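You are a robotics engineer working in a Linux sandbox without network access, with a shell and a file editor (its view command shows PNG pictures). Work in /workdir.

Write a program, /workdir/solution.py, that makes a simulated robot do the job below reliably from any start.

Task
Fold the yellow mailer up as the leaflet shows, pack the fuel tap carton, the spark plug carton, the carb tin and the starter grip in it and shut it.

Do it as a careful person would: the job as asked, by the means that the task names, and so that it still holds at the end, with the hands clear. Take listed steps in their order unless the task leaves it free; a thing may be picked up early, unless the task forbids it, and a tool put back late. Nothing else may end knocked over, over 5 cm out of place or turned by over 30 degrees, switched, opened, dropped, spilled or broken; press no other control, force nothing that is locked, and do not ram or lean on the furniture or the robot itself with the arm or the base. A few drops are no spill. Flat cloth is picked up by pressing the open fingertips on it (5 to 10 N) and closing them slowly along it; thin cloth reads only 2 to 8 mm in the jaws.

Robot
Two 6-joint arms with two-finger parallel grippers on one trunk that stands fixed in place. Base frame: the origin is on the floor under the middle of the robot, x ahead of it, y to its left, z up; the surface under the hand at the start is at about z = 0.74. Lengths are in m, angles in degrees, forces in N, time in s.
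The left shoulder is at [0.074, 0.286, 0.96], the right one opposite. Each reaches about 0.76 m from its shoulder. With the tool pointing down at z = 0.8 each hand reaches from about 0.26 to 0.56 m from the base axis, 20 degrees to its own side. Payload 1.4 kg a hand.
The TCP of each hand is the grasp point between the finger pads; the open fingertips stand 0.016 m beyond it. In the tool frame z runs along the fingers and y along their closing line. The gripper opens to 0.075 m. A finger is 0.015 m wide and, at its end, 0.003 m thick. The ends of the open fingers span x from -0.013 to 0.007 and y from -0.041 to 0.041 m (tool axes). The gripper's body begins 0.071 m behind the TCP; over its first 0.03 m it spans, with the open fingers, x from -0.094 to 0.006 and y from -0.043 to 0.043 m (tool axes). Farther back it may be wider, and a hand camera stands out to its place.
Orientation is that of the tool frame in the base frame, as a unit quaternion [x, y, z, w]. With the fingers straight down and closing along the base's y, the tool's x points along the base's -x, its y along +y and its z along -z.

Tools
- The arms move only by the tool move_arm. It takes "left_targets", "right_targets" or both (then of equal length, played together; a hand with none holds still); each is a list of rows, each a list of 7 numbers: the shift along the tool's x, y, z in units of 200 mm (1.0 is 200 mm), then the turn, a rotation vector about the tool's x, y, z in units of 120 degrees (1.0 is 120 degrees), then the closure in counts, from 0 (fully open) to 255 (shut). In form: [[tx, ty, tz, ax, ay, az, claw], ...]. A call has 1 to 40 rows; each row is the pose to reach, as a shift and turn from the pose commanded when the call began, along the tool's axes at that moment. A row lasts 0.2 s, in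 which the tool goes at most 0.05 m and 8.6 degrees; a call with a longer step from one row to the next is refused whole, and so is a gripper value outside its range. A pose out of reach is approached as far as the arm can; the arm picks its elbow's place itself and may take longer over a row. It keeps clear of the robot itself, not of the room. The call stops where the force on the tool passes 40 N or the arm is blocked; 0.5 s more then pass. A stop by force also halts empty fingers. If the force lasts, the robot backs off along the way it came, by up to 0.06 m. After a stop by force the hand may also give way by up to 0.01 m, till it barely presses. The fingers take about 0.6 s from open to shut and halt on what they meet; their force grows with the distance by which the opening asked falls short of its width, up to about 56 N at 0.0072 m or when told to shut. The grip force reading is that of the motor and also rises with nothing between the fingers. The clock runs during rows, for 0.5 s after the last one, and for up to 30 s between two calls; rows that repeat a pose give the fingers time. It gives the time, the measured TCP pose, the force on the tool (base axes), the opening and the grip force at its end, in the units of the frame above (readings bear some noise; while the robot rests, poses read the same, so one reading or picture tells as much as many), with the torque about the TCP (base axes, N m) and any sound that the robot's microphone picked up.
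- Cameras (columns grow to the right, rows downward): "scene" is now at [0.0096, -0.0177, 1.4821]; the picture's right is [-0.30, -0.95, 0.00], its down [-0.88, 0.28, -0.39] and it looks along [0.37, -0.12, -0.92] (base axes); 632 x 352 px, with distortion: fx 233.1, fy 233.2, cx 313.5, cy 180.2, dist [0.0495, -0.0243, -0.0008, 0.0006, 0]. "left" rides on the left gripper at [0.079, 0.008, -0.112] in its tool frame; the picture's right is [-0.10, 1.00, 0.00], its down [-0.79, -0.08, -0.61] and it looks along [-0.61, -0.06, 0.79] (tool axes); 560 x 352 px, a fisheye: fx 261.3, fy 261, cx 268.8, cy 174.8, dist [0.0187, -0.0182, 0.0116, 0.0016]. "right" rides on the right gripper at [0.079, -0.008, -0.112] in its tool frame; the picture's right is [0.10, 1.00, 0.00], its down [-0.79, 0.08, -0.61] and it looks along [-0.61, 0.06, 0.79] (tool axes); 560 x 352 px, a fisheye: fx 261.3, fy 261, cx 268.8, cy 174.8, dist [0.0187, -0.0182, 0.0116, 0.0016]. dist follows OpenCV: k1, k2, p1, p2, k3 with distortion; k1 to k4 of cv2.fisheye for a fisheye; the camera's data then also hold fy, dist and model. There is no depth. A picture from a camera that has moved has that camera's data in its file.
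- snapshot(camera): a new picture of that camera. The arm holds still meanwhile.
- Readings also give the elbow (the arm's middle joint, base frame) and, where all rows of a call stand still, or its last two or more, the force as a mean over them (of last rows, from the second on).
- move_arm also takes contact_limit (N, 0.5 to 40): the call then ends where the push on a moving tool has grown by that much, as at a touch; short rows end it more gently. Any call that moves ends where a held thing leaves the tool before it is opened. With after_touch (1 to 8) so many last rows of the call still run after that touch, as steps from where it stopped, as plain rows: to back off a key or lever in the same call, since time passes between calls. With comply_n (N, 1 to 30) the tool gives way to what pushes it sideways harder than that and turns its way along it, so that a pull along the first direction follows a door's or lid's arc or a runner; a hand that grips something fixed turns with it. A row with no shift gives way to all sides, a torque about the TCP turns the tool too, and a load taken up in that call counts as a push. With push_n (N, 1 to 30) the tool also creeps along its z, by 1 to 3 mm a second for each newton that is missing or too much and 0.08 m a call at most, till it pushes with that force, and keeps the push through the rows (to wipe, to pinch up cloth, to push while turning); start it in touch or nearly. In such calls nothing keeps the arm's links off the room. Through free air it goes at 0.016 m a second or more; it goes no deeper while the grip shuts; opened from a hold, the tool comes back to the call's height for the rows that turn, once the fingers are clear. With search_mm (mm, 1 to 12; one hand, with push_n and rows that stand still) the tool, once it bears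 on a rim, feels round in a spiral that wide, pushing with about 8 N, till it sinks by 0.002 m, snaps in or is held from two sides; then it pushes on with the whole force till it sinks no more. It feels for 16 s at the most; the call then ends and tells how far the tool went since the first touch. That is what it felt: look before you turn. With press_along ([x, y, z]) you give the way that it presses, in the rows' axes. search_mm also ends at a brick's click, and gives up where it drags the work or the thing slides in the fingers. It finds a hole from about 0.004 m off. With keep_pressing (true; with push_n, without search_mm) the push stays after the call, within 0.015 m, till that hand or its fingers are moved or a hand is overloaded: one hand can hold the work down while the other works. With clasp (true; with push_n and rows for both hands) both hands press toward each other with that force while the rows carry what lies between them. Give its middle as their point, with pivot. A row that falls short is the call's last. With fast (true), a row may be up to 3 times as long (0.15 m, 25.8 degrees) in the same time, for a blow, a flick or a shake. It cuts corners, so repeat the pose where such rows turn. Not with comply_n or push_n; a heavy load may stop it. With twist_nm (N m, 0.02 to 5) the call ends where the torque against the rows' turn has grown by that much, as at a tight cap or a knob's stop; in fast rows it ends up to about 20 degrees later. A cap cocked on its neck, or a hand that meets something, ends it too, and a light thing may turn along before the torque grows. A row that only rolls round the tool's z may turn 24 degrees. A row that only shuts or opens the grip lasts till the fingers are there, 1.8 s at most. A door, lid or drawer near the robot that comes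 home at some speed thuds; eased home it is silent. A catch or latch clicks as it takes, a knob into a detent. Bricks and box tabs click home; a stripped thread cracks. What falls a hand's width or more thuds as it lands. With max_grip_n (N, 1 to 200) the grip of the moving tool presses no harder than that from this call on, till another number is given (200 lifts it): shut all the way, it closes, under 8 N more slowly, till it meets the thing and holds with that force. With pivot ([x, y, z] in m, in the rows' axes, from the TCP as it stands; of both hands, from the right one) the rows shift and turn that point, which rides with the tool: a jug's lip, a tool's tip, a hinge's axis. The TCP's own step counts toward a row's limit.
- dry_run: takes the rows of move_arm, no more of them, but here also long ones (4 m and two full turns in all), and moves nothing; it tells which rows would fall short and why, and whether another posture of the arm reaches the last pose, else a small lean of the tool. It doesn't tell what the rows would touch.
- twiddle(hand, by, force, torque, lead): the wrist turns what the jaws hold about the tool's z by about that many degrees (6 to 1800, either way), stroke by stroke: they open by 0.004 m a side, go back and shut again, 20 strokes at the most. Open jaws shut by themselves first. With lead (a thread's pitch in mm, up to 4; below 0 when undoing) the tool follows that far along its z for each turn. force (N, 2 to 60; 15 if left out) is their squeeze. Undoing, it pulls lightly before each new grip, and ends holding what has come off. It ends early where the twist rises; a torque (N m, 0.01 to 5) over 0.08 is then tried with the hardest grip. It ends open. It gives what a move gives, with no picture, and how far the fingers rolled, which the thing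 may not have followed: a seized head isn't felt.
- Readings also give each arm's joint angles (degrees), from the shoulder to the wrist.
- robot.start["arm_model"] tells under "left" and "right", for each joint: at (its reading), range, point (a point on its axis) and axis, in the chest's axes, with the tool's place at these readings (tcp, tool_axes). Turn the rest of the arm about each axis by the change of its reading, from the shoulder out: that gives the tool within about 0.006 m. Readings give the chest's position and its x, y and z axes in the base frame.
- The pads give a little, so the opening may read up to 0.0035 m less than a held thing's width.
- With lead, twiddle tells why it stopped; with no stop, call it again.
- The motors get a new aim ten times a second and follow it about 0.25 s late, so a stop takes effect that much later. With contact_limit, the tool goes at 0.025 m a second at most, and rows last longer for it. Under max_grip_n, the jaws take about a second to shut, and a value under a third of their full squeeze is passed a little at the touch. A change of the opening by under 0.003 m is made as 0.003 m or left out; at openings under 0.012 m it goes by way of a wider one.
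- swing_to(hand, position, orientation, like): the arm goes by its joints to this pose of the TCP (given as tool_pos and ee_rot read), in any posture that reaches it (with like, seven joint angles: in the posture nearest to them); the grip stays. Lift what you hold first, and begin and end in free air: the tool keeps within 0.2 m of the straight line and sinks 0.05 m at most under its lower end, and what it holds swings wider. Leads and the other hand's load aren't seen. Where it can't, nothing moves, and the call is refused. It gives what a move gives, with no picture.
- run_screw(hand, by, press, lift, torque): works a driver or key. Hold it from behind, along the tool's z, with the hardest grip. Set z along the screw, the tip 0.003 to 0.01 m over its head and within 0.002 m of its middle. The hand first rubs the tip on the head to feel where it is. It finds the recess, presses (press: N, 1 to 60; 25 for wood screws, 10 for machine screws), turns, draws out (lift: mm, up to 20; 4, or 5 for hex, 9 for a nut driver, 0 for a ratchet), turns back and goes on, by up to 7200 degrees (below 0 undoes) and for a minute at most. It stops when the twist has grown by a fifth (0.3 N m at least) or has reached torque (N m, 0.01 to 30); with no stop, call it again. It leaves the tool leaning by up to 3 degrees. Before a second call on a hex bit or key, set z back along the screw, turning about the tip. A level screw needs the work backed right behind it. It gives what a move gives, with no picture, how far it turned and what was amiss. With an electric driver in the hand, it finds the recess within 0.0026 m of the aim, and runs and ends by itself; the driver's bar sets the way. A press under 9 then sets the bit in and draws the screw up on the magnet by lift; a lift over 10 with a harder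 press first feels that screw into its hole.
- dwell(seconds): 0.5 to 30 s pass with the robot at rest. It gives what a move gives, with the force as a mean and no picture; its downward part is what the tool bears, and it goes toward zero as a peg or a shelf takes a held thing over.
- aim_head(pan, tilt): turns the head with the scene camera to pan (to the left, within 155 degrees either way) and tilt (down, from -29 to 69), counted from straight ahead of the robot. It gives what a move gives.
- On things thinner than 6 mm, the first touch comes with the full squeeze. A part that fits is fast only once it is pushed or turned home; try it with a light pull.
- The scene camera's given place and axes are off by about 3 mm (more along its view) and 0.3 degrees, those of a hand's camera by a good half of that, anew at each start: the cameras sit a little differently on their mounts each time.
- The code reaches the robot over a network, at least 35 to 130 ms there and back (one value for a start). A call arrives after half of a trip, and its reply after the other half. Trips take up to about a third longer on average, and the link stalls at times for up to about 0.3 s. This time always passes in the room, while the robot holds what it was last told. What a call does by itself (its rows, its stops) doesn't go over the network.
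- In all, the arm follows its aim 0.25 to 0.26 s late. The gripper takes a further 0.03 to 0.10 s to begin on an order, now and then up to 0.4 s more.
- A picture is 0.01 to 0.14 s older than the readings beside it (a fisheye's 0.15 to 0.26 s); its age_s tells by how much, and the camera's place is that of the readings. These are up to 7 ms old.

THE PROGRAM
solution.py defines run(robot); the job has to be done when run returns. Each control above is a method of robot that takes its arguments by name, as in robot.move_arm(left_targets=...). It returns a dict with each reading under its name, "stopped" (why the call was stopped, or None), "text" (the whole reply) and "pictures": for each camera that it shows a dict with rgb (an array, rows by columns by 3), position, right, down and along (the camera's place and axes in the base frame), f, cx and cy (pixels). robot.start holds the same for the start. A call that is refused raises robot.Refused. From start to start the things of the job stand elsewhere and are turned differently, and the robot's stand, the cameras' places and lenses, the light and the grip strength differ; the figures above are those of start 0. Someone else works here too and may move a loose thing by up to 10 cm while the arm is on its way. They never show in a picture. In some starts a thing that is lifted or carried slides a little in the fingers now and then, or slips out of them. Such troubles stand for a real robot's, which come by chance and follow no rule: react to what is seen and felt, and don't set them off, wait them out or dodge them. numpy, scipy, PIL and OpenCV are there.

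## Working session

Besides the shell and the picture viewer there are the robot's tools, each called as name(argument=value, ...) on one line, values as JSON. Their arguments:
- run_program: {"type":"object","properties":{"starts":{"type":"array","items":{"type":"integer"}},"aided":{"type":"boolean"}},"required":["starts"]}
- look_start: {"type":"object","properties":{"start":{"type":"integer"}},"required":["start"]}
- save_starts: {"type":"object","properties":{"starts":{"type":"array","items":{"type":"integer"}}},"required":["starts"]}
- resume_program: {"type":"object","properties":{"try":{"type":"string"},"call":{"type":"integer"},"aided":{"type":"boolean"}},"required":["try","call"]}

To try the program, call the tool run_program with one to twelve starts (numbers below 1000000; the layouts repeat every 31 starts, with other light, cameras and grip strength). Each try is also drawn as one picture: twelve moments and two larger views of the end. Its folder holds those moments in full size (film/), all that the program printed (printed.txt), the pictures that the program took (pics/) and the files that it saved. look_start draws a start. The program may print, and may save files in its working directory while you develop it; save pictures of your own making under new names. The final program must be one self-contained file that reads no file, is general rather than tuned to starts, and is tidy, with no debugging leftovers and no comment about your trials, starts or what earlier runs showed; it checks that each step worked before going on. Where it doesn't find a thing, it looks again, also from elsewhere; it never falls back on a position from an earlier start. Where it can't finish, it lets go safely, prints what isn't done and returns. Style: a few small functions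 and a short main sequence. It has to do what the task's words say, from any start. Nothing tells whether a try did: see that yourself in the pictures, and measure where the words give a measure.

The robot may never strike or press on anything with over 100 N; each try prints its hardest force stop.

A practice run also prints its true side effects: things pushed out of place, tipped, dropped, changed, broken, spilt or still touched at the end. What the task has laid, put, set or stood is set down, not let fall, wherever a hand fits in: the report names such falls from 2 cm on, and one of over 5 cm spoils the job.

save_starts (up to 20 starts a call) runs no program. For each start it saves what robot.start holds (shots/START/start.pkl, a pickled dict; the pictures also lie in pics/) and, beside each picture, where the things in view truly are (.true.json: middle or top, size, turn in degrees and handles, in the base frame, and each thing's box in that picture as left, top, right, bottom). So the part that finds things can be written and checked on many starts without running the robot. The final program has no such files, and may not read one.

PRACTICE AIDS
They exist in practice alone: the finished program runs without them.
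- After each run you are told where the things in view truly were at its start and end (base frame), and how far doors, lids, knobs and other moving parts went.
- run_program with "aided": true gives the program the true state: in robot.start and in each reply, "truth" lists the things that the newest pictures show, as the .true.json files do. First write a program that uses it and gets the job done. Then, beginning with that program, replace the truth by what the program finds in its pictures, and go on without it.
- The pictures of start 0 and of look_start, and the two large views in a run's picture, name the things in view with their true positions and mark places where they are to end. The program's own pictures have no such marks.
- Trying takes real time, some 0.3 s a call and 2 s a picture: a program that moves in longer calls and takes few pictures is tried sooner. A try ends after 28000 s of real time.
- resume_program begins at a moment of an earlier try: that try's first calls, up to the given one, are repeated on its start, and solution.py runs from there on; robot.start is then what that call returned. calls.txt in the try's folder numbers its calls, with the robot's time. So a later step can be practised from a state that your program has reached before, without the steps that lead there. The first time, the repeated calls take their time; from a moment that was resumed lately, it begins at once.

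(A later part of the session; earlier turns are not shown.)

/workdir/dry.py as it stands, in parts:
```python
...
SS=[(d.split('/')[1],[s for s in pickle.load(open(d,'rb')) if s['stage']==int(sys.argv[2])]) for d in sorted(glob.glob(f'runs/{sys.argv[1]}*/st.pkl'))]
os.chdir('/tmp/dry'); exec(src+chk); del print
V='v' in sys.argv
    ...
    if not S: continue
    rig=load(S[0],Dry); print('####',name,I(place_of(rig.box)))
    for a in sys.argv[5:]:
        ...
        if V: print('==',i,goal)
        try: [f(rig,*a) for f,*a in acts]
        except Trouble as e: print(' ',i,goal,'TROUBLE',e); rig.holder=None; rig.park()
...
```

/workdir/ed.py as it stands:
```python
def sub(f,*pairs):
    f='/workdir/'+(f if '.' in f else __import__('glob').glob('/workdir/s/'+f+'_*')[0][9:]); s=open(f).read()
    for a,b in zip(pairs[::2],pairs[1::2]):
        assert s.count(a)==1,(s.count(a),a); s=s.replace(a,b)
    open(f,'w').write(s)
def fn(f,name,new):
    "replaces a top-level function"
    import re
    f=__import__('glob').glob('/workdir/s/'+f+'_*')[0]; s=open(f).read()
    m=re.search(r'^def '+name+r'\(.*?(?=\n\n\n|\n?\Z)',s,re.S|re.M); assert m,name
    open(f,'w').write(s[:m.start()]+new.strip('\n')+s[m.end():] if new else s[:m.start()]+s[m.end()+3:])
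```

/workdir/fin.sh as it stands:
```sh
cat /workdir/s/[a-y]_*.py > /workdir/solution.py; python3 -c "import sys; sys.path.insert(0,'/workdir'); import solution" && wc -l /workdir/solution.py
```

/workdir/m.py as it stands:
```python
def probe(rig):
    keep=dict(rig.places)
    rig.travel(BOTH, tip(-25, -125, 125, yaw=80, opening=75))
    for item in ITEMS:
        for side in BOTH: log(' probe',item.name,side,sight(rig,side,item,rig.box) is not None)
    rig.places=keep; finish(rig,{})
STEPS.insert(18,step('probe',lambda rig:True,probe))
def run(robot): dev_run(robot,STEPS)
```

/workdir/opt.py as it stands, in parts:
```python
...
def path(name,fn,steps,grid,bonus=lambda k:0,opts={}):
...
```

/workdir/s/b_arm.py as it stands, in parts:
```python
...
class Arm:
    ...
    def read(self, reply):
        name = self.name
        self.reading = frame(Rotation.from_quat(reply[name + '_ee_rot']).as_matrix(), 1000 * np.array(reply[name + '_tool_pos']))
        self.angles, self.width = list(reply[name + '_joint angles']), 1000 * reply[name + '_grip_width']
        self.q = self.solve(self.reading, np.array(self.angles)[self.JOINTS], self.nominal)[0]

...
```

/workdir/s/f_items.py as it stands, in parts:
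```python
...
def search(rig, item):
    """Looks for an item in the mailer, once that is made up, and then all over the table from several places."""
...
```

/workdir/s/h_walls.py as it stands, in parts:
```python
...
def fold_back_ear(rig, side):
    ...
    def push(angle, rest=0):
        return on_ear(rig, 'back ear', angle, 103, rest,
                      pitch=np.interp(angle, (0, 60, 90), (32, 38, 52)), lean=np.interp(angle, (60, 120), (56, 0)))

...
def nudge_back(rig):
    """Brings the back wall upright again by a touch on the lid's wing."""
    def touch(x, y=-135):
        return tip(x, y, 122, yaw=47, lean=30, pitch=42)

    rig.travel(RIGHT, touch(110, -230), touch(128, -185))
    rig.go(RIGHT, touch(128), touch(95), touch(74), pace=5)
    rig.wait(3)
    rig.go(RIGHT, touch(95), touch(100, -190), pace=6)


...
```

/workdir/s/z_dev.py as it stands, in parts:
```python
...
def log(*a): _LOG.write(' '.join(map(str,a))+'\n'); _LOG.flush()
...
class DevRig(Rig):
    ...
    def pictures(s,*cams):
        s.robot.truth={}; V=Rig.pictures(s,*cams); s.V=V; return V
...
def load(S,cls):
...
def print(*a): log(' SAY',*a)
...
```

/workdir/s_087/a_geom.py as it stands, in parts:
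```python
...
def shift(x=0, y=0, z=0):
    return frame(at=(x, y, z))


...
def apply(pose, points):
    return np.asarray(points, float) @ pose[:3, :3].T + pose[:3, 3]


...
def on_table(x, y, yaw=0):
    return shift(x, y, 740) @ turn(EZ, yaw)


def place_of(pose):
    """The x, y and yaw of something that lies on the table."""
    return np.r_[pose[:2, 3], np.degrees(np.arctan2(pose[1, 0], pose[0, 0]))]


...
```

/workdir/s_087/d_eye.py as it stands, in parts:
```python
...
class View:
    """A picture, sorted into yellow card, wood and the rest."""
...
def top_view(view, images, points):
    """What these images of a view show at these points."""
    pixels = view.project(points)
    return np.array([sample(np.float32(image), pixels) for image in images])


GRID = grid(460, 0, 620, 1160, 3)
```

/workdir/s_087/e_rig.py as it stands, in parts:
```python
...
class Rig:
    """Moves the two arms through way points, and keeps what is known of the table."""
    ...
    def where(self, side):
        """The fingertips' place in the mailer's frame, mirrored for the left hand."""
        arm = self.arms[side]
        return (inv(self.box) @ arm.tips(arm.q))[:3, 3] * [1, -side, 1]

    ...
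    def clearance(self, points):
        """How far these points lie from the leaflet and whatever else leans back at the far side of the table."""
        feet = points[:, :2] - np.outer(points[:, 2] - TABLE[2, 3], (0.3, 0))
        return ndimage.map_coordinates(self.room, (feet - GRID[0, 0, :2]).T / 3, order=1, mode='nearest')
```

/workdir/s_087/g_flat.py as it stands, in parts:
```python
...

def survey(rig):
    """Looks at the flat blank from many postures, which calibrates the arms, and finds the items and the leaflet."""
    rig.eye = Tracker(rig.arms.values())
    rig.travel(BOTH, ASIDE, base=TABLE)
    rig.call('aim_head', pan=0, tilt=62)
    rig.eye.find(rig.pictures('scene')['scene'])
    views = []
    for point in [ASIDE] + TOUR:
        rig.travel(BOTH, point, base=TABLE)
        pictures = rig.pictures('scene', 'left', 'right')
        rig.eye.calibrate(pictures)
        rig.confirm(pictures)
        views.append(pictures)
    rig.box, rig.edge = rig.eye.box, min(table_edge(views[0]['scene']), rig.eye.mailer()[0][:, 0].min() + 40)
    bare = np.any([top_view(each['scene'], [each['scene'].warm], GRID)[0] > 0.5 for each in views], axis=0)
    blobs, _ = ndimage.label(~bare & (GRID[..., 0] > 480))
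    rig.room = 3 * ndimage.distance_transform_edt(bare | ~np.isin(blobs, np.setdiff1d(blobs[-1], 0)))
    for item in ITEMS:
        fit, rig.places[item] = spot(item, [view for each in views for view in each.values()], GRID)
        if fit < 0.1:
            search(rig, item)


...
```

```bash
cd /workdir && python3 - <<'E'
import pickle,glob,cv2,numpy as np
T=[]
for d in ('084_start16','088_start79','088_start62','088_start86','088_start66','088_start87','085_start57','085_start58'):
    S=pickle.load(open(f'runs/{d}/st.pkl','rb'))[0]; room=S['rig']['room']
    im=cv2.cvtColor(np.uint8(np.where(room==0,255,(room%50<3)*90)),cv2.COLOR_GRAY2BGR)[::-1,::-1][:120,160:].copy()
    im=cv2.resize(im,None,fx=1.5,fy=1.5,interpolation=cv2.INTER_NEAREST)
    for x in (500,600,700): r=int((768-x)/2); cv2.line(im,(0,r),(8,r),(0,0,255)); cv2.putText(im,str(x),(10,r+4),0,0.35,(0,0,255))
    for y in (0,-100,-200,-300,-400): c=int((578-480-y)/2); cv2.line(im,(c,170),(c,180),(0,0,255)); cv2.putText(im,str(y),(c-12,166),0,0.35,(0,0,255))
    cv2.putText(im,d,(60,12),0,0.45,(0,200,0)); T.append(im)
cv2.imwrite('v/a.png',np.vstack([np.hstack(T[:4]),np.hstack(T[4:])]))
E
```

```text
(no output)
```

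View /workdir/v/a.png

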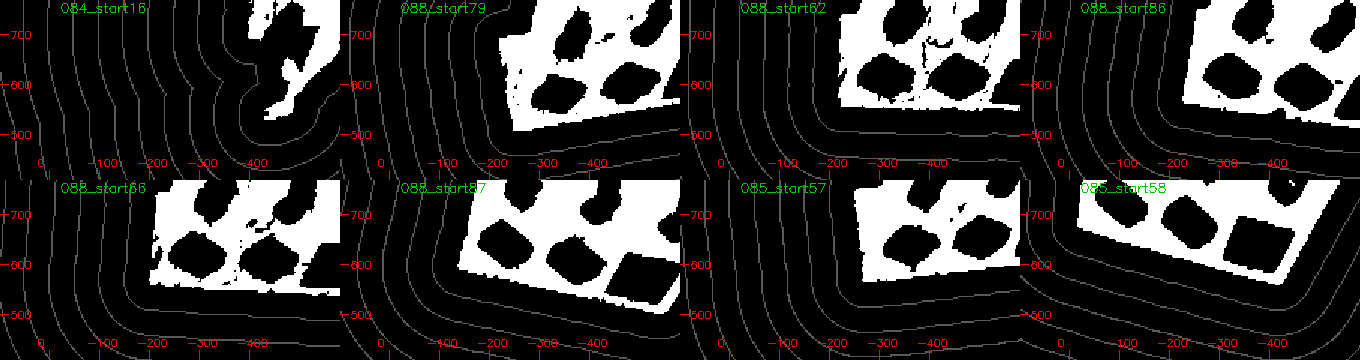

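```bash
cd /workdir && cat > room.py <<'E'
import sys,pickle,glob,os,json
exec(''.join(open(f).read() for f in sorted(glob.glob('s/[a-y]*.py'))))
def scenes(d):
    F=sorted(glob.glob(d+'/pics/*_scene.png'),key=lambda f:int(f.split('/')[-1].split('_')[0]))[2:12]
    V=[]
    for f in F:
        j=f[:-3]+'json'
        if os.path.exists(j): p=json.load(open(j))
        else: p=json.load(open(sorted(glob.glob(d+'/pics/*_scene.json'))[1]))
        V.append(View({**p,'rgb':cv2.imread(f)[...,::-1]}))
    return V
if __name__=='__main__':
  T=[]
  for d in sorted(glob.glob('runs/08[4578]_*')):
    V=scenes(d)
    W=np.array([top_view(v,[v.red-v.blue,v.blue,v.warm,v.yellow],GRID) for v in V])
    near=(GRID[...,0]>300)&(GRID[...,0]<500)
    w,b,warm,y=W[0]; wood=near&(warm>0.5)&(y<0)
    pw=w[(b>np.median(b[wood])+0.45)&(GRID[...,0]>480)]
    print(d[5:],np.percentile(w[wood],(1,50,99)).round(2),np.percentile(b[wood],(50,99)).round(2),len(pw),np.percentile(pw,(10,50,90)).round(2) if len(pw) else '')
E
python3 room.py
```

```text
084_start0 [0.53 0.63 1.17] [4.39 4.65] 5621 [0.05 0.07 0.22]
084_start10 [0.52 0.63 0.86] [4.65 4.92] 1892 [0.08 0.11 0.22]
084_start11 [0.52 0.64 0.9 ] [4.36 4.66] 2564 [0.05 0.1  0.23]
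084_start14 [0.62 0.74 1.23] [4.5  4.76] 3663 [0.13 0.16 0.3 ]
084_start16 [0.58 0.78 1.43] [4.28 4.62] 4236 [0.16 0.19 0.35]
084_start17 [0.57 0.69 1.32] [4.49 4.77] 6047 [0.01 0.06 0.31]
084_start18 [0.59 0.7  0.91] [4.63 4.9 ] 2567 [0.09 0.15 0.26]
084_start19 [0.63 0.77 1.01] [4.32 4.59] 2687 [0.18 0.21 0.35]
084_start2 [0.64 0.76 1.02] [4.41 4.7 ] 4081 [0.16 0.18 0.31]
084_start20 [0.64 0.77 0.95] [4.5  4.83] 1870 [0.14 0.2  0.36]
084_start4 [0.61 0.77 1.  ] [4.43 4.74] 5391 [0.14 0.18 0.31]
084_start6 [0.61 0.8  1.04] [4.42 4.65] 5050 [0.21 0.23 0.36]
085_start52 [0.58 0.8  1.55] [4.33 4.66] 2537 [0.15 0.19 0.4 ]
085_start53 [0.65 0.75 1.01] [4.27 4.59] 3048 [0.14 0.16 0.35]
085_start54 [0.6  0.73 0.98] [4.29 4.53] 1536 [0.15 0.19 0.32]
085_start55 [0.66 0.75 1.38] [4.39 4.64] 5612 [0.14 0.17 0.29]
085_start56 [0.62 0.75 1.55] [4.24 4.5 ] 6331 [0.17 0.18 0.3 ]
085_start57 [0.62 0.74 1.34] [4.49 4.79] 4206 [0.08 0.11 0.29]
085_start58 [0.52 0.61 1.42] [4.32 4.49] 4434 [0.02 0.05 0.18]
085_start59 [0.55 0.68 0.88] [4.43 4.7 ] 1819 [0.12 0.15 0.27]
085_start60 [0.55 0.74 1.49] [4.35 4.68] 2806 [-0.05  0.16  0.34]
085_start61 [0.68 0.78 1.44] [4.46 4.74] 4912 [0.14 0.17 0.29]
087_start1001 [0.63 0.73 0.98] [4.02 4.26] 4805 [0.12 0.14 0.26]
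087_start1004 [0.65 0.74 1.16] [4.55 4.8 ] 1929 [0.14 0.18 0.31]
087_start1007 [0.6  0.74 0.92] [4.57 4.9 ] 2057 [-0.1   0.15  0.29]
087_start1010 [0.76 0.86 1.06] [4.17 4.45] 2585 [0.24 0.28 0.41]
087_start1013 [0.55 0.72 1.39] [4.63 4.93] 3040 [0.   0.05 0.22]
087_start1016 [0.63 0.71 1.29] [4.29 4.54] 5678 [0.12 0.14 0.27]
087_start1019 [0.55 0.76 1.58] [4.39 4.7 ] 4260 [0.18 0.21 0.33]
087_start1022 [0.65 0.74 1.37] [4.45 4.72] 5416 [0.14 0.16 0.3 ]
087_start1025 [0.56 0.66 0.9 ] [4.34 4.66] 4080 [0.07 0.09 0.23]
087_start1028 [0.53 0.63 1.26] [4.67 4.89] 2140 [0.01 0.06 0.18]
088_start62 [0.65 0.77 1.44] [4.29 4.57] 5310 [0.14 0.17 0.33]
088_start63 [0.7  0.85 1.01] [4.43 4.71] 1177 [-0.19  0.24  0.38]
088_start65 [0.58 0.71 1.45] [4.22 4.55] 2635 [0.13 0.15 0.29]
088_start66 [0.6  0.77 0.96] [4.36 4.66] 5388 [0.16 0.18 0.31]
088_start67 [0.55 0.7  1.44] [4.51 4.78] 2309 [0.1  0.13 0.26]
088_start79 [0.67 0.77 1.4 ] [4.17 4.48] 5329 [0.12 0.15 0.34]
088_start86 [0.64 0.73 1.3 ] [4.46 4.71] 5301 [0.13 0.16 0.27]
088_start87 [0.55 0.66 1.4 ] [4.25 4.54] 6329 [0.08 0.1  0.22]
```

```bash
cd /workdir && python3 - <<'E'
from room import *
V=scenes('runs/084_start16')
T=[]
for v in V[:10:2]:
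    im=np.ascontiguousarray(v.picture['rgb'][20:200,330:590,::-1]); T.append(np.vstack([im,cv2.cvtColor(np.uint8(v.warm[20:200,330:590])*255,cv2.COLOR_GRAY2BGR)]))
cv2.imwrite('v/a.png',np.hstack(T))
E
```

```text
(no output)
```

View /workdir/v/a.png

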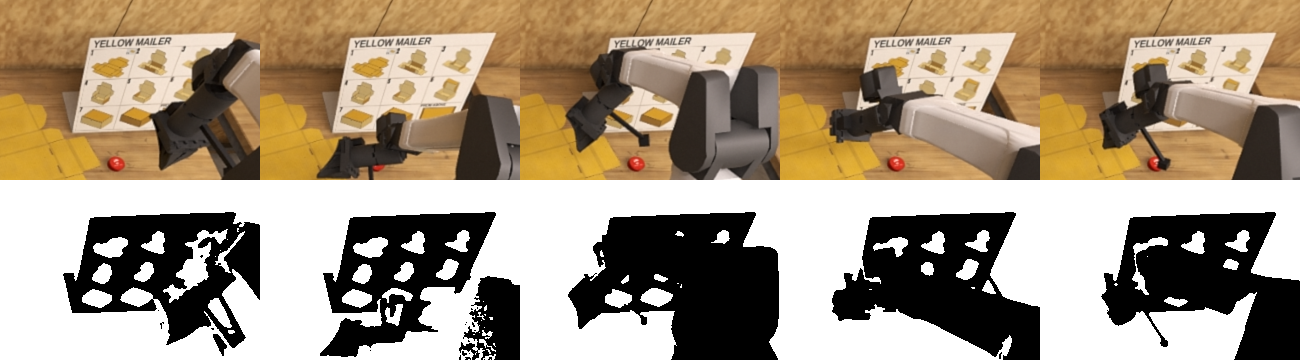

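```bash
cd /workdir && python3 - <<'E'
from room import *
T=[]
D=sorted(glob.glob('runs/08[4578]_*'))
for d in D:
    V=scenes(d)
    bare = np.any([top_view(v, [v.warm & (v.red > 4.6)], GRID)[0] > 0.5 for v in V], axis=0)
    blobs, _ = ndimage.label(~bare & (GRID[..., 0] > 480))
    M=ndimage.binary_fill_holes(np.isin(blobs, np.setdiff1d(blobs[-1], 0)))
    old=np.any([top_view(v, [v.warm], GRID)[0] > 0.5 for v in V], axis=0); b2,_=ndimage.label(~old & (GRID[..., 0] > 480)); O=np.isin(b2, np.setdiff1d(b2[-1], 0))
    im=np.uint8(np.dstack([O,O,M])*255)[::-1,::-1][:110].copy(); im=cv2.resize(im,None,fx=0.65,fy=0.65,interpolation=cv2.INTER_AREA); cv2.putText(im,d[14:],(2,66),0,0.4,(0,200,0)); im[-1]=80; im[:,-1]=80; T.append(im)
cv2.imwrite('v/a.png',np.vstack([np.hstack(T[i:i+5]) for i in range(0,40,5)]))
E
```

```text
(no output)
```

View /workdir/v/a.png

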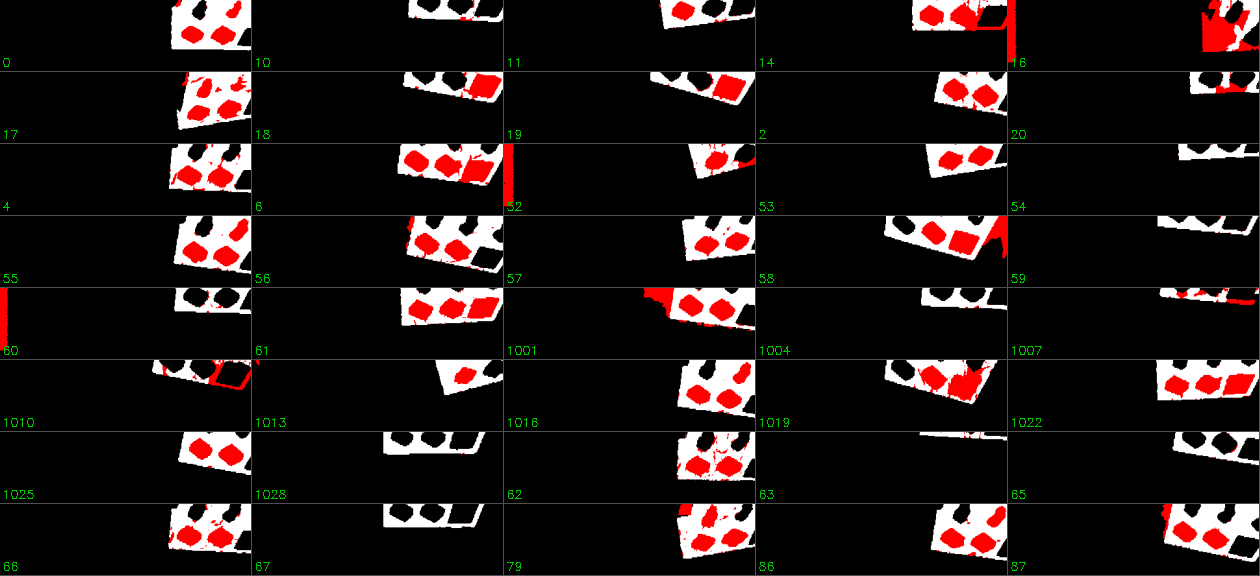

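```bash
cd /workdir && python3 - <<'E'
from ed import *
sub('g','''def survey(rig):''','''def leaflet_map(views):
    """The part of the far side of the table that shows as wood or card in none of these scene pictures."""
    lights = [top_view(view, [view.red * view.warm], GRID)[0] for view in views]
    bare = np.any([light > np.percentile(light, 75) - 0.6 for light in lights], axis=0)
    blobs, _ = ndimage.label(~bare & (GRID[..., 0] > 480))
    return ndimage.binary_fill_holes(np.isin(blobs, np.setdiff1d(blobs[-1], 0)))


def survey(rig):''','''    bare = np.any([top_view(each['scene'], [each['scene'].warm], GRID)[0] > 0.5 for each in views], axis=0)
    blobs, _ = ndimage.label(~bare & (GRID[..., 0] > 480))
    rig.room = 3 * ndimage.distance_transform_edt(bare | ~np.isin(blobs, np.setdiff1d(blobs[-1], 0)))
''','''    rig.room = 3 * ndimage.distance_transform_edt(~leaflet_map([each['scene'] for each in views]))
''')
sub('near.py',"    t=t[0];","    t=t[0]; k=int(d.split('start')[1])%31; t.update({17:dict(centre=[.633,-.432],yaw=-80),16:dict(centre=[.622,-.515],yaw=-87),0:dict(centre=[.64,-.425],yaw=-91)}.get(k,{}));")
E
python3 - <<'E'
from room import *
T=[]
D=sorted(glob.glob('runs/08[4578]_*'))
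for d in D:
    V=scenes(d); M=leaflet_map(V)
    old=np.any([top_view(v, [v.warm], GRID)[0] > 0.5 for v in V], axis=0); b2,_=ndimage.label(~old & (GRID[..., 0] > 480)); O=np.isin(b2, np.setdiff1d(b2[-1], 0))
    im=np.uint8(np.dstack([O,O,M])*255)[::-1,::-1][:110].copy(); im=cv2.resize(im,None,fx=0.5,fy=0.5,interpolation=cv2.INTER_AREA); cv2.putText(im,d[14:],(2,50),0,0.4,(0,200,0)); im[-1]=80; im[:,-1]=80; T.append(im)
cv2.imwrite('v/a.png',np.vstack([np.hstack(T[i:i+5]) for i in range(0,40,5)]))
E
python3 near.py 0 24 088_start79 084_start16 2>&1 | cut -c1-120 | grep -v TROUBLE | head -30; grep -A7 "== 10" runs/088_start{79,62,86,66}/log.txt | grep -v near | cut -d/ -f3- | cut -c1-70; grep -B1 "== 10" runs/088*/log.txt | grep look | cut -d/ -f3-
```

```text
#### 088_start79 [0.633, -0.432] -80
   2 L[98 -132 60] R[0 -135 60] (16, 9, 13, 13, '[-13 231 205]')
   6 L[102 -211 3] R[96 -178 3] (18, 22, 23, 13, '[-26 219 80]')
   6 L[102 -211 60] R[96 -178 60] (18, 0, 17, 13, '[-26 219 80]')
   8 R[105 -202 46] (-6, 14, 15, 13, '[-3 131 110]')
   8 R[57 -65 44] (-9, 1, 37, 13, '[2 146 107]')
   11 R[128 -185 122] (-10, 11, 12, 36, '[-15 141 303]')
   11 R[74 -135 122] (-12, 7, 22, 25, '[0 200 240]')
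   11 R[100 -190 122] (-7, 13, 14, 11, '[-1 210 211]')
   11 R[-8 -238 99] (-1, 0, 9, 13, '[-8 193 237]')
   19 L[74 -66 195] R[74 -66 195] (21, 15, 23, 28, '[-26 225 176]')
   19 L[66 -115 221] R[66 -115 221] (23, 0, 17, 19, '[-28 225 181]')
#### 084_start16 [0.622, -0.515] -87
   8 R[103 -202 48] (-1, 14, 15, 13, '[-8 200 109]')
   8 R[55 -65 43] (-2, 1, 37, 13, '[-5 215 105]')
   11 R[128 -185 122] (-7, 11, 12, 36, '[-17 218 301]')
   11 R[74 -135 122] (-4, 0, 22, 36, '[-17 223 301]')
   11 R[100 -190 122] (15, 13, 14, 36, '[-41 213 287]')
   11 R[-8 -238 99] (23, 0, 9, 36, '[-49 200 276]')
log.txt:== 10 raise the right wall c308 t652
log.txt-  . 310 R [74 -135 122] e [2 -3 -2] w 0
log.txt-  . 312 R [100 -190 122] e [-2 0 1] w 0
log.txt-  . 314 R [-8 -146 78] e [-5 4 -1] w 70
--
log.txt:== 10 raise the right wall c320 t679
log.txt-  . 322 R [74 -135 122] e [2 -2 -2] w 0
log.txt-  . 324 R [100 -190 122] e [0 1 1] w 0
log.txt-  . 326 R [-8 -146 78] e [-4 5 0] w 70
--
log.txt:== 10 raise the right wall c309 t655
log.txt-  . 311 R [74 -135 122] e [2 -2 -1] w 0
log.txt-  . 313 R [100 -190 122] e [-1 0 1] w 0
log.txt-  . 315 R [-8 -146 78] e [-4 4 1] w 70
log.txt-  . 316 R [-8 -116 78] e [-5 2 0] w 70
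log.txt-  . 317 R [-5 -107 74] e [-8 4 -3] w 70
--
log.txt:== 10 raise the right wall c359 t735
log.txt-  . 361 R [74 -135 122] e [1 -3 -3] w 0
log.txt-  . 363 R [100 -190 122] e [0 1 2] w 0
log.txt-  . 365 R [-8 -146 78] e [-5 3 0] w 70
log.txt-  . 366 R [-8 -116 78] e [-4 2 1] w 70
log.txt-  . 367 R [-5 -107 74] e [-6 4 -1] w 70
log.txt- look19 c319 [447 35 2] err[3 0 0] mis0.10 back=68/68 LFe=93/100 RFe=90/103 RBe=96 Ro=42 Rt=-2 Ri=7/1
log.txt- look20 c329 [446 8 1] err[0 -2 0] mis0.07 back=69/67 LFe=94/100 LBe=97/92 RFe=86/103 RBe=100 Ro=46 Rt=-36 Ri=37/1
log.txt- look19 c352 [450 9 0] err[3 -1 0] mis0.06 back=68/67 tuck=-4 LFe=94/100 RFe=88/103 RBe=97 Ro=41 Rt=0/1 Ri=7/1
log.txt- look21 c358 [440 56 2] err[2 0 0] mis0.08 back=67/66 LFe=93/102 LBe=97/92 RFe=89/103 Ro=42 Rt=-2/1 Ri=6/1
log.txt- look19 c319 [443 9 0] err[1 -2 0] mis0.05 back=67/66 LFe=94/102 RFe=86/103 RBe=97 Ro=45 Rt=-37 Ri=39/1
log.txt- look18 c307 [439 13 1] err[2 1 0] mis0.08 back=69/67 LFe=94/102 RFe=88/103 Ro=41 Rt=0/1 Ri=5/1
log.txt- look18 c308 [439 22 0] err[5 1 0] mis0.09 back=69/69 LFe=93/100 RFe=86/102 Ro=42 Rt=-9/1 Ri=14/1
log.txt- look19 c338 [438 75 3] err[0 -3 0] mis0.04 back=73/70 LFe=94/102 RFe=87/103 RBe=95 Ro=46 Rt=-35 Ri=37/1
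```

View /workdir/v/a.png

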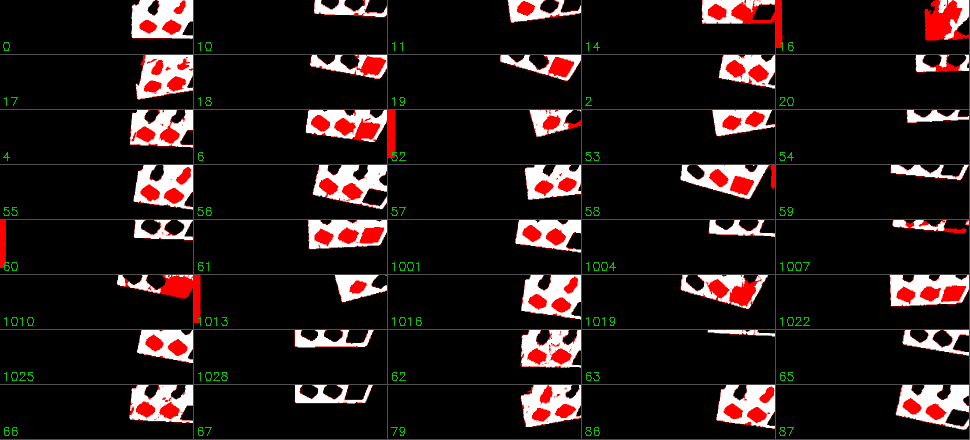

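```bash
cd /workdir && python3 - <<'E'
from ed import *
fn('g','work_place','''
def work_place(rig):
    """Where the mailer is to stand for the rest of the job: straight ahead, or as far to the left and as near as the leaflet asks."""
    places = [on_table(x, y) for x in (418, 403, 388) for y in range(0, 71, 10)]
    return next((at for at in places if rig.clearance(apply(at, [(140, -200, 0), (140, -100, 0), (85, -290, 0)])).min() > 45), places[-1])
''')
E
echo 'def run(robot): dev_run(robot,STEPS)' > m.py
python3 - <<'E'
from room import *
class R: clearance=Rig.clearance
out={}
for d in sorted(glob.glob('runs/08[04578]_*')):
    V=scenes(d); r=R(); r.room=3*ndimage.distance_transform_edt(~leaflet_map(V))
    out.setdefault(int(d.split('start')[1])%31,[]).append(tuple(place_of(work_place(r))[:2].round().astype(int).tolist()))
print({k:v for k,v in sorted(out.items()) if set(v)!={(418,0)}})
E
for st in 6 7 8 9 10 11 12 13; do python3 dry.py 088_start63 $st $st $((st+1)) - 'rig.box=on_table(385,10); work_place=lambda rig:on_table(388,10)' | grep -v '###'; done;  python3 dry.py 088_start63 14 14 23 - 'rig.box=on_table(380,10); work_place=lambda rig:on_table(388,10)'
```

```text
{0: [(403, 40), (418, 30)], 4: [(418, 50), (418, 50)], 7: [(418, 60)], 8: [(418, 60)], 13: [(388, 30)], 16: [(418, 10)], 17: [(388, 70), (388, 10)], 24: [(418, 70), (418, 40), (418, 30)], 25: [(403, 70), (403, 70)], 30: [(403, 0), (388, 0)]}
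  6 fold in the left back ear arms,stand,leaflet,limit [39 1 412 19]
#### 088_start63 [452 2 -1]
  20 fold in the left wing arms,stand,leaflet,limit [145 8 398 9]
  21 fold in the right wing arms,stand,leaflet,limit [145 8 296 13]
```

```bash
cd /workdir && for s in 79 62 63; do awk '/^== 5/{p=1} /^== 14/{p=0} p&&/^==/{printf " |%s| ",$2} p&&/look/{printf "%s %s ",$3,$4}END{print ""}' runs/088_start$s/log.txt; done; python3 dry.py 088_start63 6 6 7 v 'work_place=lambda rig:on_table(388,10)' | grep near; python3 dry.py 088_start63 21 20 21 v 'rig.box=on_table(380,10)' | grep near
```

```text
 |5| [414 7 [427 10 [425 9  |6| [426 10  |7| [425 7 [425 7  |8| [427 7  |9| [436 13 [439 13  |10| [439 15 [438 15  |11| [440 18 [449 9 [449 12  |12| [452 11 [451 10  |13| [414 10 [414 10 
 |5| [403 21 [417 27 [432 35 [432 35  |6| [431 35  |7| [430 31 [430 31  |8| [433 31  |9| [443 37 [447 35  |10| [441 40 [440 40  |11| [442 43 [451 35 [449 35  |12| [450 35 [449 34  |13| [413 30 [413 30 
 |5| [405 -2 [417 0 [433 5 [432 5  |6| [432 6  |7| [431 2 [431 1  |8| [433 3  |9| [444 10 [446 8  |10| [442 14 [442 14  |11| [443 17 [451 7 [451 7  |12| [454 4 [452 2  |13| [414 -2 [414 -2 
  R[-109 -70 18] 10 near[292 3 467 22] R:front=5f@9
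  R[-80 -70 33] 11 near[288 5 455 23] R:front=-1f@2
```

```bash
cd /workdir && python3 - <<'E'
from ed import *
fn('g','work_place','''
def work_place(rig):
    """Where the mailer is to stand for the rest of the job: straight ahead, or as far to the left and as near as the leaflet asks."""
    places = [on_table(x, y) for x in (418, 402) for y in range(0, 71, 10)]
    return max(places, key=lambda at: min(45, rig.clearance(apply(at, [(130, -100, 0), (130, -200, 0), (85, -290, 0)])).min()))
''')
sub('h',"(32, 38, 52)","(38, 38, 52)","yaw=47, lean=30, pitch=42","yaw=45, lean=30, pitch=48","touch(95), touch(74), pace","touch(95), touch(76), pace",
 "pitch=np.interp(angle, (0, 60, 90), (38, 38, 52))","pitch=np.interp(angle, (60, 90), (38, 52))")
sub('near.py',"        try: [f(rig","        if i>6: W=work_place(rig); rig.room=ROOM; rig.box=shift(*(work_place(rig)-W)[:3,3])@rig.box if i<15 else shift(*(work_place(rig)@shift(-5)-rig.box)[:3,3])@rig.box\n        else: rig.room=ROOM\n        try: [f(rig",
 "    print('####'","    ROOM=3*ndimage.distance_transform_edt(~leaflet_map(scenes(d)))\n    print('####'",
 "W=work_place(rig);","W=on_table(*map(float,re.search(r'work \\[(\\d+) (\\d+)',open(d+'/log.txt').read()).groups()));",
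 "os.chdir('/tmp/dry')","from room import scenes\nos.chdir('/tmp/dry')")
E
python3 - <<'E'
from room import *
class R: clearance=Rig.clearance
out={}
for d in sorted(glob.glob('runs/08[04578]_*')):
    V=scenes(d); r=R(); r.room=3*ndimage.distance_transform_edt(~leaflet_map(V))
    out.setdefault(int(d.split('start')[1])%31,[]).append(tuple(place_of(work_place(r))[:2].round().astype(int).tolist()))
print({k:v for k,v in sorted(out.items()) if set(v)!={(418,0)}})
E
python3 near.py 6 14 088_start79 084_start16 088_start62 088_start86 088_start66 088_start87 085_start61 085_start57 2>&1 | cut -c1-120;  python3 dry.py 088_start63 8 8 9 v;  python3 dry.py 088_start63 6 6 7 v 'work_place=lambda rig:on_table(402,10)'; python3 dry.py 088_start63 11 11 12 v | head -5
```

```text
{0: [(402, 40), (418, 30)], 4: [(418, 50), (418, 50)], 7: [(418, 50)], 8: [(418, 50)], 13: [(402, 50)], 16: [(418, 10)], 17: [(402, 70), (402, 70)], 24: [(418, 70), (418, 40), (418, 30)], 25: [(402, 20), (402, 20)], 30: [(418, 0), (402, 0)]}
#### 088_start79 [0.633, -0.432] -80
   8 R[105 -202 46] (11, 16, 17, 11, '[-16 219 77]')
   8 R[57 -65 44] (5, 2, 37, 13, '[-13 215 98]')
   11 R[128 -185 122] (6, 8, 10, 23, '[-15 213 249]')
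   11 R[76 -135 122] (13, 0, 21, 25, '[-22 222 223]')
#### 084_start16 [0.622, -0.515] -87
   8 R[103 -202 48] (11, 15, 16, 13, '[-20 208 105]')
   8 R[55 -65 43] (11, 0, 37, 13, '[-19 216 103]')
   11 R[128 -185 122] (14, 9, 10, 36, '[-38 221 293]')
   11 R[76 -135 122] (16, 0, 21, 36, '[-38 226 293]')
#### 088_start62 [0.64, -0.425] -91
   8 R[56 -65 44] (20, 7, 37, 13, '[-29 201 77]')
   11 R[128 -185 122] (16, 10, 11, 11, '[-19 224 202]')
   11 R[76 -135 122] (19, 0, 21, 11, '[-19 229 202]')
#### 088_start86 [0.622, -0.444, 0.873] -98.0
#### 088_start66 [0.641, -0.417, 0.873] -93.0
#### 088_start87 [0.644, -0.356, 0.873] -102.0
#### 085_start61 [0.688, -0.32, 0.873] -87.0
#### 085_start57 [0.688, -0.456, 0.873] -83.0
#### 088_start63 [432 6 -1]
== 8 fold in the right back ear
  L[-67 -70 35] 9  L:front=0f@8
  L[-63 -70 35] R[-78 -77 35] 10  R:front=-1f@2 L:front=-1f@2
  R[-78 -77 35] 2  R:front=5f@0
  R[-78 -87 90] 6  R:front=4f@2
  R[58 -65 44] 37  R:RBe=-1f@10 R:RFe=8c@8
#### 088_start63 [320 -11 -1]
== 6 fold in the left back ear
  L[0 -195 3] R[0 -195 3] 19  L:Li=2f@12 R:Ri=3f@12
  L[77 -218 3] R[86 -172 3] 19  L:Li=1f@16 R:RBe=1f@18 R:Ri=3f@14 R:Rt=4f@14 R:Rw=6b@16
  L[77 -218 60] R[86 -172 60] 17  R:RBe=1f@0 R:Rw=8b@16
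  R[-109 -70 18] 10  R:front=5f@9
  R[-80 -70 33] 11  R:front=-1f@2
  L[46 -65 40] 38  L:LBe=-1f@14 L:front=0c@36 L:LFe=4c@32
  L[34 -135 41] 17  L:front=0c@2 L:LFe=3c@2
  6 fold in the left back ear arms,stand,leaflet,limit [39 14 266 21]
#### 088_start63 [446 8 1]
== 11 roll the right wall in
  R[76 -135 122] 21  R:Rw=-1f@12
  R[-8 -146 78] 18  R:Ri=-1f@10
  R[-8 -116 78] 7  R:Ri=-1f@6 R:Rt=-1f@2 R:Ro=1f@4
```

```bash
cd /workdir && sh fin.sh && python3 -m pyflakes solution.py 2>&1 | head; diff <(cat s_087/[a-y]_*.py) solution.py | grep -c '^[<>]'; cp solution.py sol_089.py
```

```text
1633 /workdir/solution.py
python3.13: No module named pyflakes
72
```

run_program(starts=[2032,2031,2015,2028,2040,2045,2022,2023,2039,2019,2041])

```text
start 2032: the program ran to its end; ended at 1291 s after 634 calls; force stops 0; side effects: none; picture: runs/089_start2032/film.png
truly, at the start (base frame, m): yellow mailer middle [0.398, -0.045, 0.741], turned -33.0 degrees; fuel tap carton middle [0.285, -0.479, 0.751], turned 13.0 degrees; yellow mailer inside top [0.4, -0.042, 0.743], turned -33.0 degrees; spark plug carton middle [0.24, 0.227, 0.751], turned -35.0 degrees; carb tin middle [0.336, -0.315, 0.749], turned 36.0 degrees; starter grip middle [0.243, 0.322, 0.749], turned 179.0 degrees; yellow mailer front wall middle [0.345, -0.128, 0.741], turned to 0.0 degrees (shut 90.0, open 0.0); yellow mailer right front ear middle [0.459, -0.2, 0.741], turned to -0.0 degrees (shut 90.0, open 0.0); yellow mailer left wall top middle [0.251, 0.049, 0.741], turned to 0.0 degrees (shut 90.0, open 0.0); yellow mailer left inner wall middle [0.223, 0.068, 0.741], turned to 0.0 degrees (shut 90.0, open 0.0); yellow mailer left outer wall middle [0.281, 0.031,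 0.741], turned to 0.0 degrees (shut 90.0, open 0.0); yellow mailer left back ear middle [0.337, 0.109, 0.741], turned to 0.0 degrees (shut 90.0, open 0.0); yellow mailer left front ear middle [0.233, -0.054, 0.741], turned to -0.0 degrees (shut 90.0, open 0.0); yellow mailer right outer wall middle [0.516, -0.121, 0.741], turned to 0.0 degrees (shut 90.0, open 0.0); yellow mailer right wall top middle [0.545, -0.14, 0.741], turned to 0.0 degrees (shut 90.0, open 0.0); yellow mailer left lid wing middle [0.403, 0.185, 0.741], turned to 0.0 degrees (shut 90.0, open 0.0)
truly, at the end (base frame, m): yellow mailer left wall top middle [0.4, 0.173, 0.805], turned to 82.0 degrees (shut 90.0, open 0.0); yellow mailer right wall top middle [0.404, -0.037, 0.805], turned to 82.4 degrees (shut 90.0, open 0.0); yellow mailer left outer wall middle [0.4, 0.177, 0.773], turned to 89.6 degrees (shut 90.0, open 0.0); yellow mailer left lid wing middle [0.4, 0.162, 0.779], turned to 97.9 degrees (shut 90.0, open 0.0); yellow mailer left inner wall middle [0.4, 0.17, 0.774], turned to 97.2 degrees (shut 90.0, open 0.0); yellow mailer right outer wall middle [0.404, -0.04, 0.773], turned to 89.6 degrees (shut 90.0, open 0.0); yellow mailer right lid wing middle [0.403, -0.026, 0.779], turned to 97.5 degrees (shut 90.0, open 0.0); yellow mailer right inner wall middle [0.404, -0.033, 0.774], turned to 96.9 degrees (shut 90.0, open 0.0); yellow mailer lid middle [0.402, 0.068, 0.802], turned to 91.1 degrees (shut 90.0, open 0.0); yellow mailer back wall middle [0.468, 0.069, 0.773], turned to 91.0 degrees (shut 90.0, open 0.0); yellow mailer front wall middle [0.335, 0.067, 0.773], turned to 89.4 degrees (shut 90.0, open 0.0); mailer leaflet middle [0.638, -0.44, 0.873], turned -80.0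 degrees
truly, parts that move: yellow mailer front wall turns from 90 (shut) to 0 (open) degrees: 0 at the start, 0 to 92.1 on the way, 89.4 at the end; yellow mailer right front ear turns from 90 (shut) to 0 (open) degrees: -0 at the start, -0 to 170.3 on the way, 89.6 at the end; yellow mailer left wall top turns from 90 (shut) to 0 (open) degrees: 0 at the start, -0.2 to 99.1 on the way, 82 at the end; yellow mailer left inner wall turns from 90 (shut) to 0 (open) degrees: 0 at the start, 0 to 111.2 on the way, 97.2 at the end; yellow mailer left outer wall turns from 90 (shut) to 0 (open) degrees: 0 at the start, -6 to 90.5 on the way, 89.6 at the end; yellow mailer left back ear turns from 90 (shut) to 0 (open) degrees: 0 at the start, -27.4 to 157 on the way, 89.6 at the end; yellow mailer left front ear turns from 90 (shut) to 0 (open) degrees: -0 at the start, -0 to 167.8 on the way, 89.6 at the end; yellow mailer right outer wall turns from 90 (shut) to 0 (open) degrees: 0 at the start, -0.1 to 90.7 on the way, 89.6 at the end
the fuel tap carton slipped out of the fingers
The mailer is folded, packed and shut.

start 2031: the program ran to its end; ended at 1168 s after 537 calls; force stops 0; side effects: none; picture: runs/089_start2031/film.png
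truly, at the start (base frame, m): yellow mailer middle [0.382, -0.143, 0.741], turned -74.0 degrees; fuel tap carton middle [0.272, -0.47, 0.751], turned -111.0 degrees; yellow mailer inside top [0.386, -0.142, 0.743], turned -74.0 degrees; spark plug carton middle [0.36, 0.24, 0.751], turned -40.0 degrees; carb tin middle [0.392, -0.434, 0.749], turned -80.0 degrees; starter grip middle [0.432, 0.11, 0.749], turned 92.0 degrees; yellow mailer left inner wall middle [0.323, 0.057, 0.741], turned to 0.0 degrees (shut 90.0, open 0.0); yellow mailer left wall top middle [0.333, 0.024, 0.741], turned to 0.0 degrees (shut 90.0, open 0.0); yellow mailer left front ear middle [0.251, -0.041, 0.741], turned to -0.0 degrees (shut 90.0, open 0.0); yellow mailer left outer wall middle [0.343, -0.009, 0.741], turned to 0.0 degrees (shut 90.0, open 0.0); yellow mailer left back ear middle [0.437, 0.013, 0.741], turned to 0.0 degrees (shut 90.0, open 0.0); yellow mailer right front ear middle [0.327, -0.3, 0.741], turned to -0.0 degrees (shut 90.0, open 0.0); yellow mailer front wall middle [0.288, -0.171, 0.741], turned to 0.0 degrees (shut 90.0, open 0.0); yellow mailer right outer wall middle [0.421, -0.278, 0.741], turned to 0.0 degrees (shut 90.0, open 0.0); yellow mailer right wall top middle [0.431, -0.311, 0.741], turned to 0.0 degrees (shut 90.0, open 0.0); yellow mailer right inner wall middle [0.44, -0.344, 0.741], turned to 0.0 degrees (shut 90.0, open 0.0)
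truly, at the end (base frame, m): yellow mailer left wall top middle [0.409, 0.119, 0.805], turned to 81.4 degrees (shut 90.0, open 0.0); yellow mailer right wall top middle [0.413, -0.091, 0.805], turned to 83.0 degrees (shut 90.0, open 0.0); yellow mailer left outer wall middle [0.409, 0.122, 0.773], turned to 89.6 degrees (shut 90.0, open 0.0); yellow mailer left lid wing middle [0.409, 0.108, 0.779], turned to 97.3 degrees (shut 90.0, open 0.0); yellow mailer right lid wing middle [0.412, -0.081, 0.779], turned to 94.4 degrees (shut 90.0, open 0.0); yellow mailer right outer wall middle [0.413, -0.095, 0.773], turned to 89.6 degrees (shut 90.0, open 0.0); yellow mailer left inner wall middle [0.409, 0.115, 0.774], turned to 97.9 degrees (shut 90.0, open 0.0); yellow mailer right inner wall middle [0.413, -0.087, 0.774], turned to 96.3 degrees (shut 90.0, open 0.0); yellow mailer lid middle [0.411, 0.014, 0.802], turned to 90.9 degrees (shut 90.0, open 0.0); yellow mailer back wall middle [0.477, 0.015, 0.773], turned to 91.1 degrees (shut 90.0, open 0.0); yellow mailer front wall middle [0.344, 0.013, 0.773], turned to 89.3 degrees (shut 90.0, open 0.0); mailer leaflet middle [0.623, -0.522, 0.873], turned -88.0 degrees
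truly, parts that move: yellow mailer left inner wall turns from 90 (shut) to 0 (open) degrees: 0 at the start, 0 to 111.3 on the way, 97.9 at the end; yellow mailer left wall top turns from 90 (shut) to 0 (open) degrees: 0 at the start, -0.2 to 99.3 on the way, 81.4 at the end; yellow mailer left front ear turns from 90 (shut) to 0 (open) degrees: -0 at the start, -0 to 170.9 on the way, 89.6 at the end; yellow mailer left outer wall turns from 90 (shut) to 0 (open) degrees: 0 at the start, -6.9 to 90.5 on the way, 89.6 at the end; yellow mailer left back ear turns from 90 (shut) to 0 (open) degrees: 0 at the start, -23.8 to 152.1 on the way, 89.6 at the end; yellow mailer right front ear turns from 90 (shut) to 0 (open) degrees: -0 at the start, -0 to 171.9 on the way, 89.6 at the end; yellow mailer front wall turns from 90 (shut) to 0 (open) degrees: 0 at the start, 0 to 92 on the way, 89.3 at the end; yellow mailer right outer wall turns from 90 (shut) to 0 (open) degrees: 0 at the start, -0.1 to 90.8 on the way, 89.6 at the end
The mailer is folded, packed and shut.

start 2015: the program ran to its end; ended at 1208 s after 579 calls; force stops 0; side effects: none; picture: runs/089_start2015/film.png
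truly, at the start (base frame, m): yellow mailer middle [0.275, -0.074, 0.741], turned -75.0 degrees; fuel tap carton middle [0.272, -0.419, 0.751], turned -132.0 degrees; yellow mailer inside top [0.279, -0.073, 0.743], turned -75.0 degrees; spark plug carton middle [0.213, 0.213, 0.751], turned -33.0 degrees; carb tin middle [0.365, -0.356, 0.749], turned -113.0 degrees; starter grip middle [0.441, 0.219, 0.749], turned 50.0 degrees; yellow mailer left outer wall middle [0.239, 0.062, 0.741], turned to 0.0 degrees (shut 90.0, open 0.0); yellow mailer left wall top middle [0.23, 0.095, 0.741], turned to 0.0 degrees (shut 90.0, open 0.0); yellow mailer left back ear middle [0.334, 0.081, 0.741], turned to 0.0 degrees (shut 90.0, open 0.0); yellow mailer left inner wall middle [0.222, 0.129, 0.741], turned to 0.0 degrees (shut 90.0, open 0.0); yellow mailer left front ear middle [0.147, 0.032, 0.741], turned to -0.0 degrees (shut 90.0, open 0.0); yellow mailer back wall middle [0.37, -0.049, 0.741], turned to -0.0 degrees (shut 90.0, open 0.0); yellow mailer front wall middle [0.18, -0.099, 0.741], turned to 0.0 degrees (shut 90.0, open 0.0); yellow mailer left lid wing middle [0.434, 0.093, 0.741], turned to 0.0 degrees (shut 90.0, open 0.0); yellow mailer right wall top middle [0.319, -0.243, 0.741], turned to 0.0 degrees (shut 90.0, open 0.0); yellow mailer right outer wall middle [0.31, -0.209, 0.741], turned to 0.0 degrees (shut 90.0, open 0.0)
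truly, at the end (base frame, m): yellow mailer right wall top middle [0.416, -0.074, 0.805], turned to 83.8 degrees (shut 90.0, open 0.0); yellow mailer left wall top middle [0.415, 0.137, 0.805], turned to 82.3 degrees (shut 90.0, open 0.0); yellow mailer right outer wall middle [0.416, -0.077, 0.773], turned to 89.6 degrees (shut 90.0, open 0.0); yellow mailer right lid wing middle [0.416, -0.063, 0.779], turned to 96.1 degrees (shut 90.0, open 0.0); yellow mailer left outer wall middle [0.415, 0.14, 0.773], turned to 89.6 degrees (shut 90.0, open 0.0); yellow mailer left lid wing middle [0.414, 0.125, 0.779], turned to 98.4 degrees (shut 90.0, open 0.0); yellow mailer right inner wall middle [0.416, -0.07, 0.774], turned to 95.5 degrees (shut 90.0, open 0.0); yellow mailer left inner wall middle [0.415, 0.133, 0.774], turned to 97.0 degrees (shut 90.0, open 0.0); yellow mailer lid middle [0.416, 0.032, 0.802], turned to 91.0 degrees (shut 90.0, open 0.0); yellow mailer back wall middle [0.481, 0.032, 0.773], turned to 91.0 degrees (shut 90.0, open 0.0); yellow mailer front wall middle [0.349, 0.031, 0.773], turned to 89.3 degrees (shut 90.0, open 0.0); mailer leaflet middle [0.64, -0.425, 0.873], turned -91.0 degrees
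truly, parts that move: yellow mailer left outer wall turns from 90 (shut) to 0 (open) degrees: 0 at the start, -7.1 to 90.5 on the way, 89.6 at the end; yellow mailer left wall top turns from 90 (shut) to 0 (open) degrees: 0 at the start, -0.2 to 99.2 on the way, 82.3 at the end; yellow mailer left back ear turns from 90 (shut) to 0 (open) degrees: 0 at the start, -28.4 to 155.4 on the way, 89.6 at the end; yellow mailer left inner wall turns from 90 (shut) to 0 (open) degrees: 0 at the start, 0 to 107 on the way, 97 at the end; yellow mailer left front ear turns from 90 (shut) to 0 (open) degrees: -0 at the start, -0 to 169.8 on the way, 89.6 at the end; yellow mailer back wall turns from 90 (shut) to 0 (open) degrees: -0 at the start, -4.2 to 148 on the way, 91 at the end; yellow mailer front wall turns from 90 (shut) to 0 (open) degrees: 0 at the start, 0 to 92.1 on the way, 89.3 at the end; yellow mailer left lid wing turns from 90 (shut) to 0 (open) degrees: 0 at the start, -8.9 to 169.7 on the way, 98.4 at the end
The mailer is folded, packed and shut.

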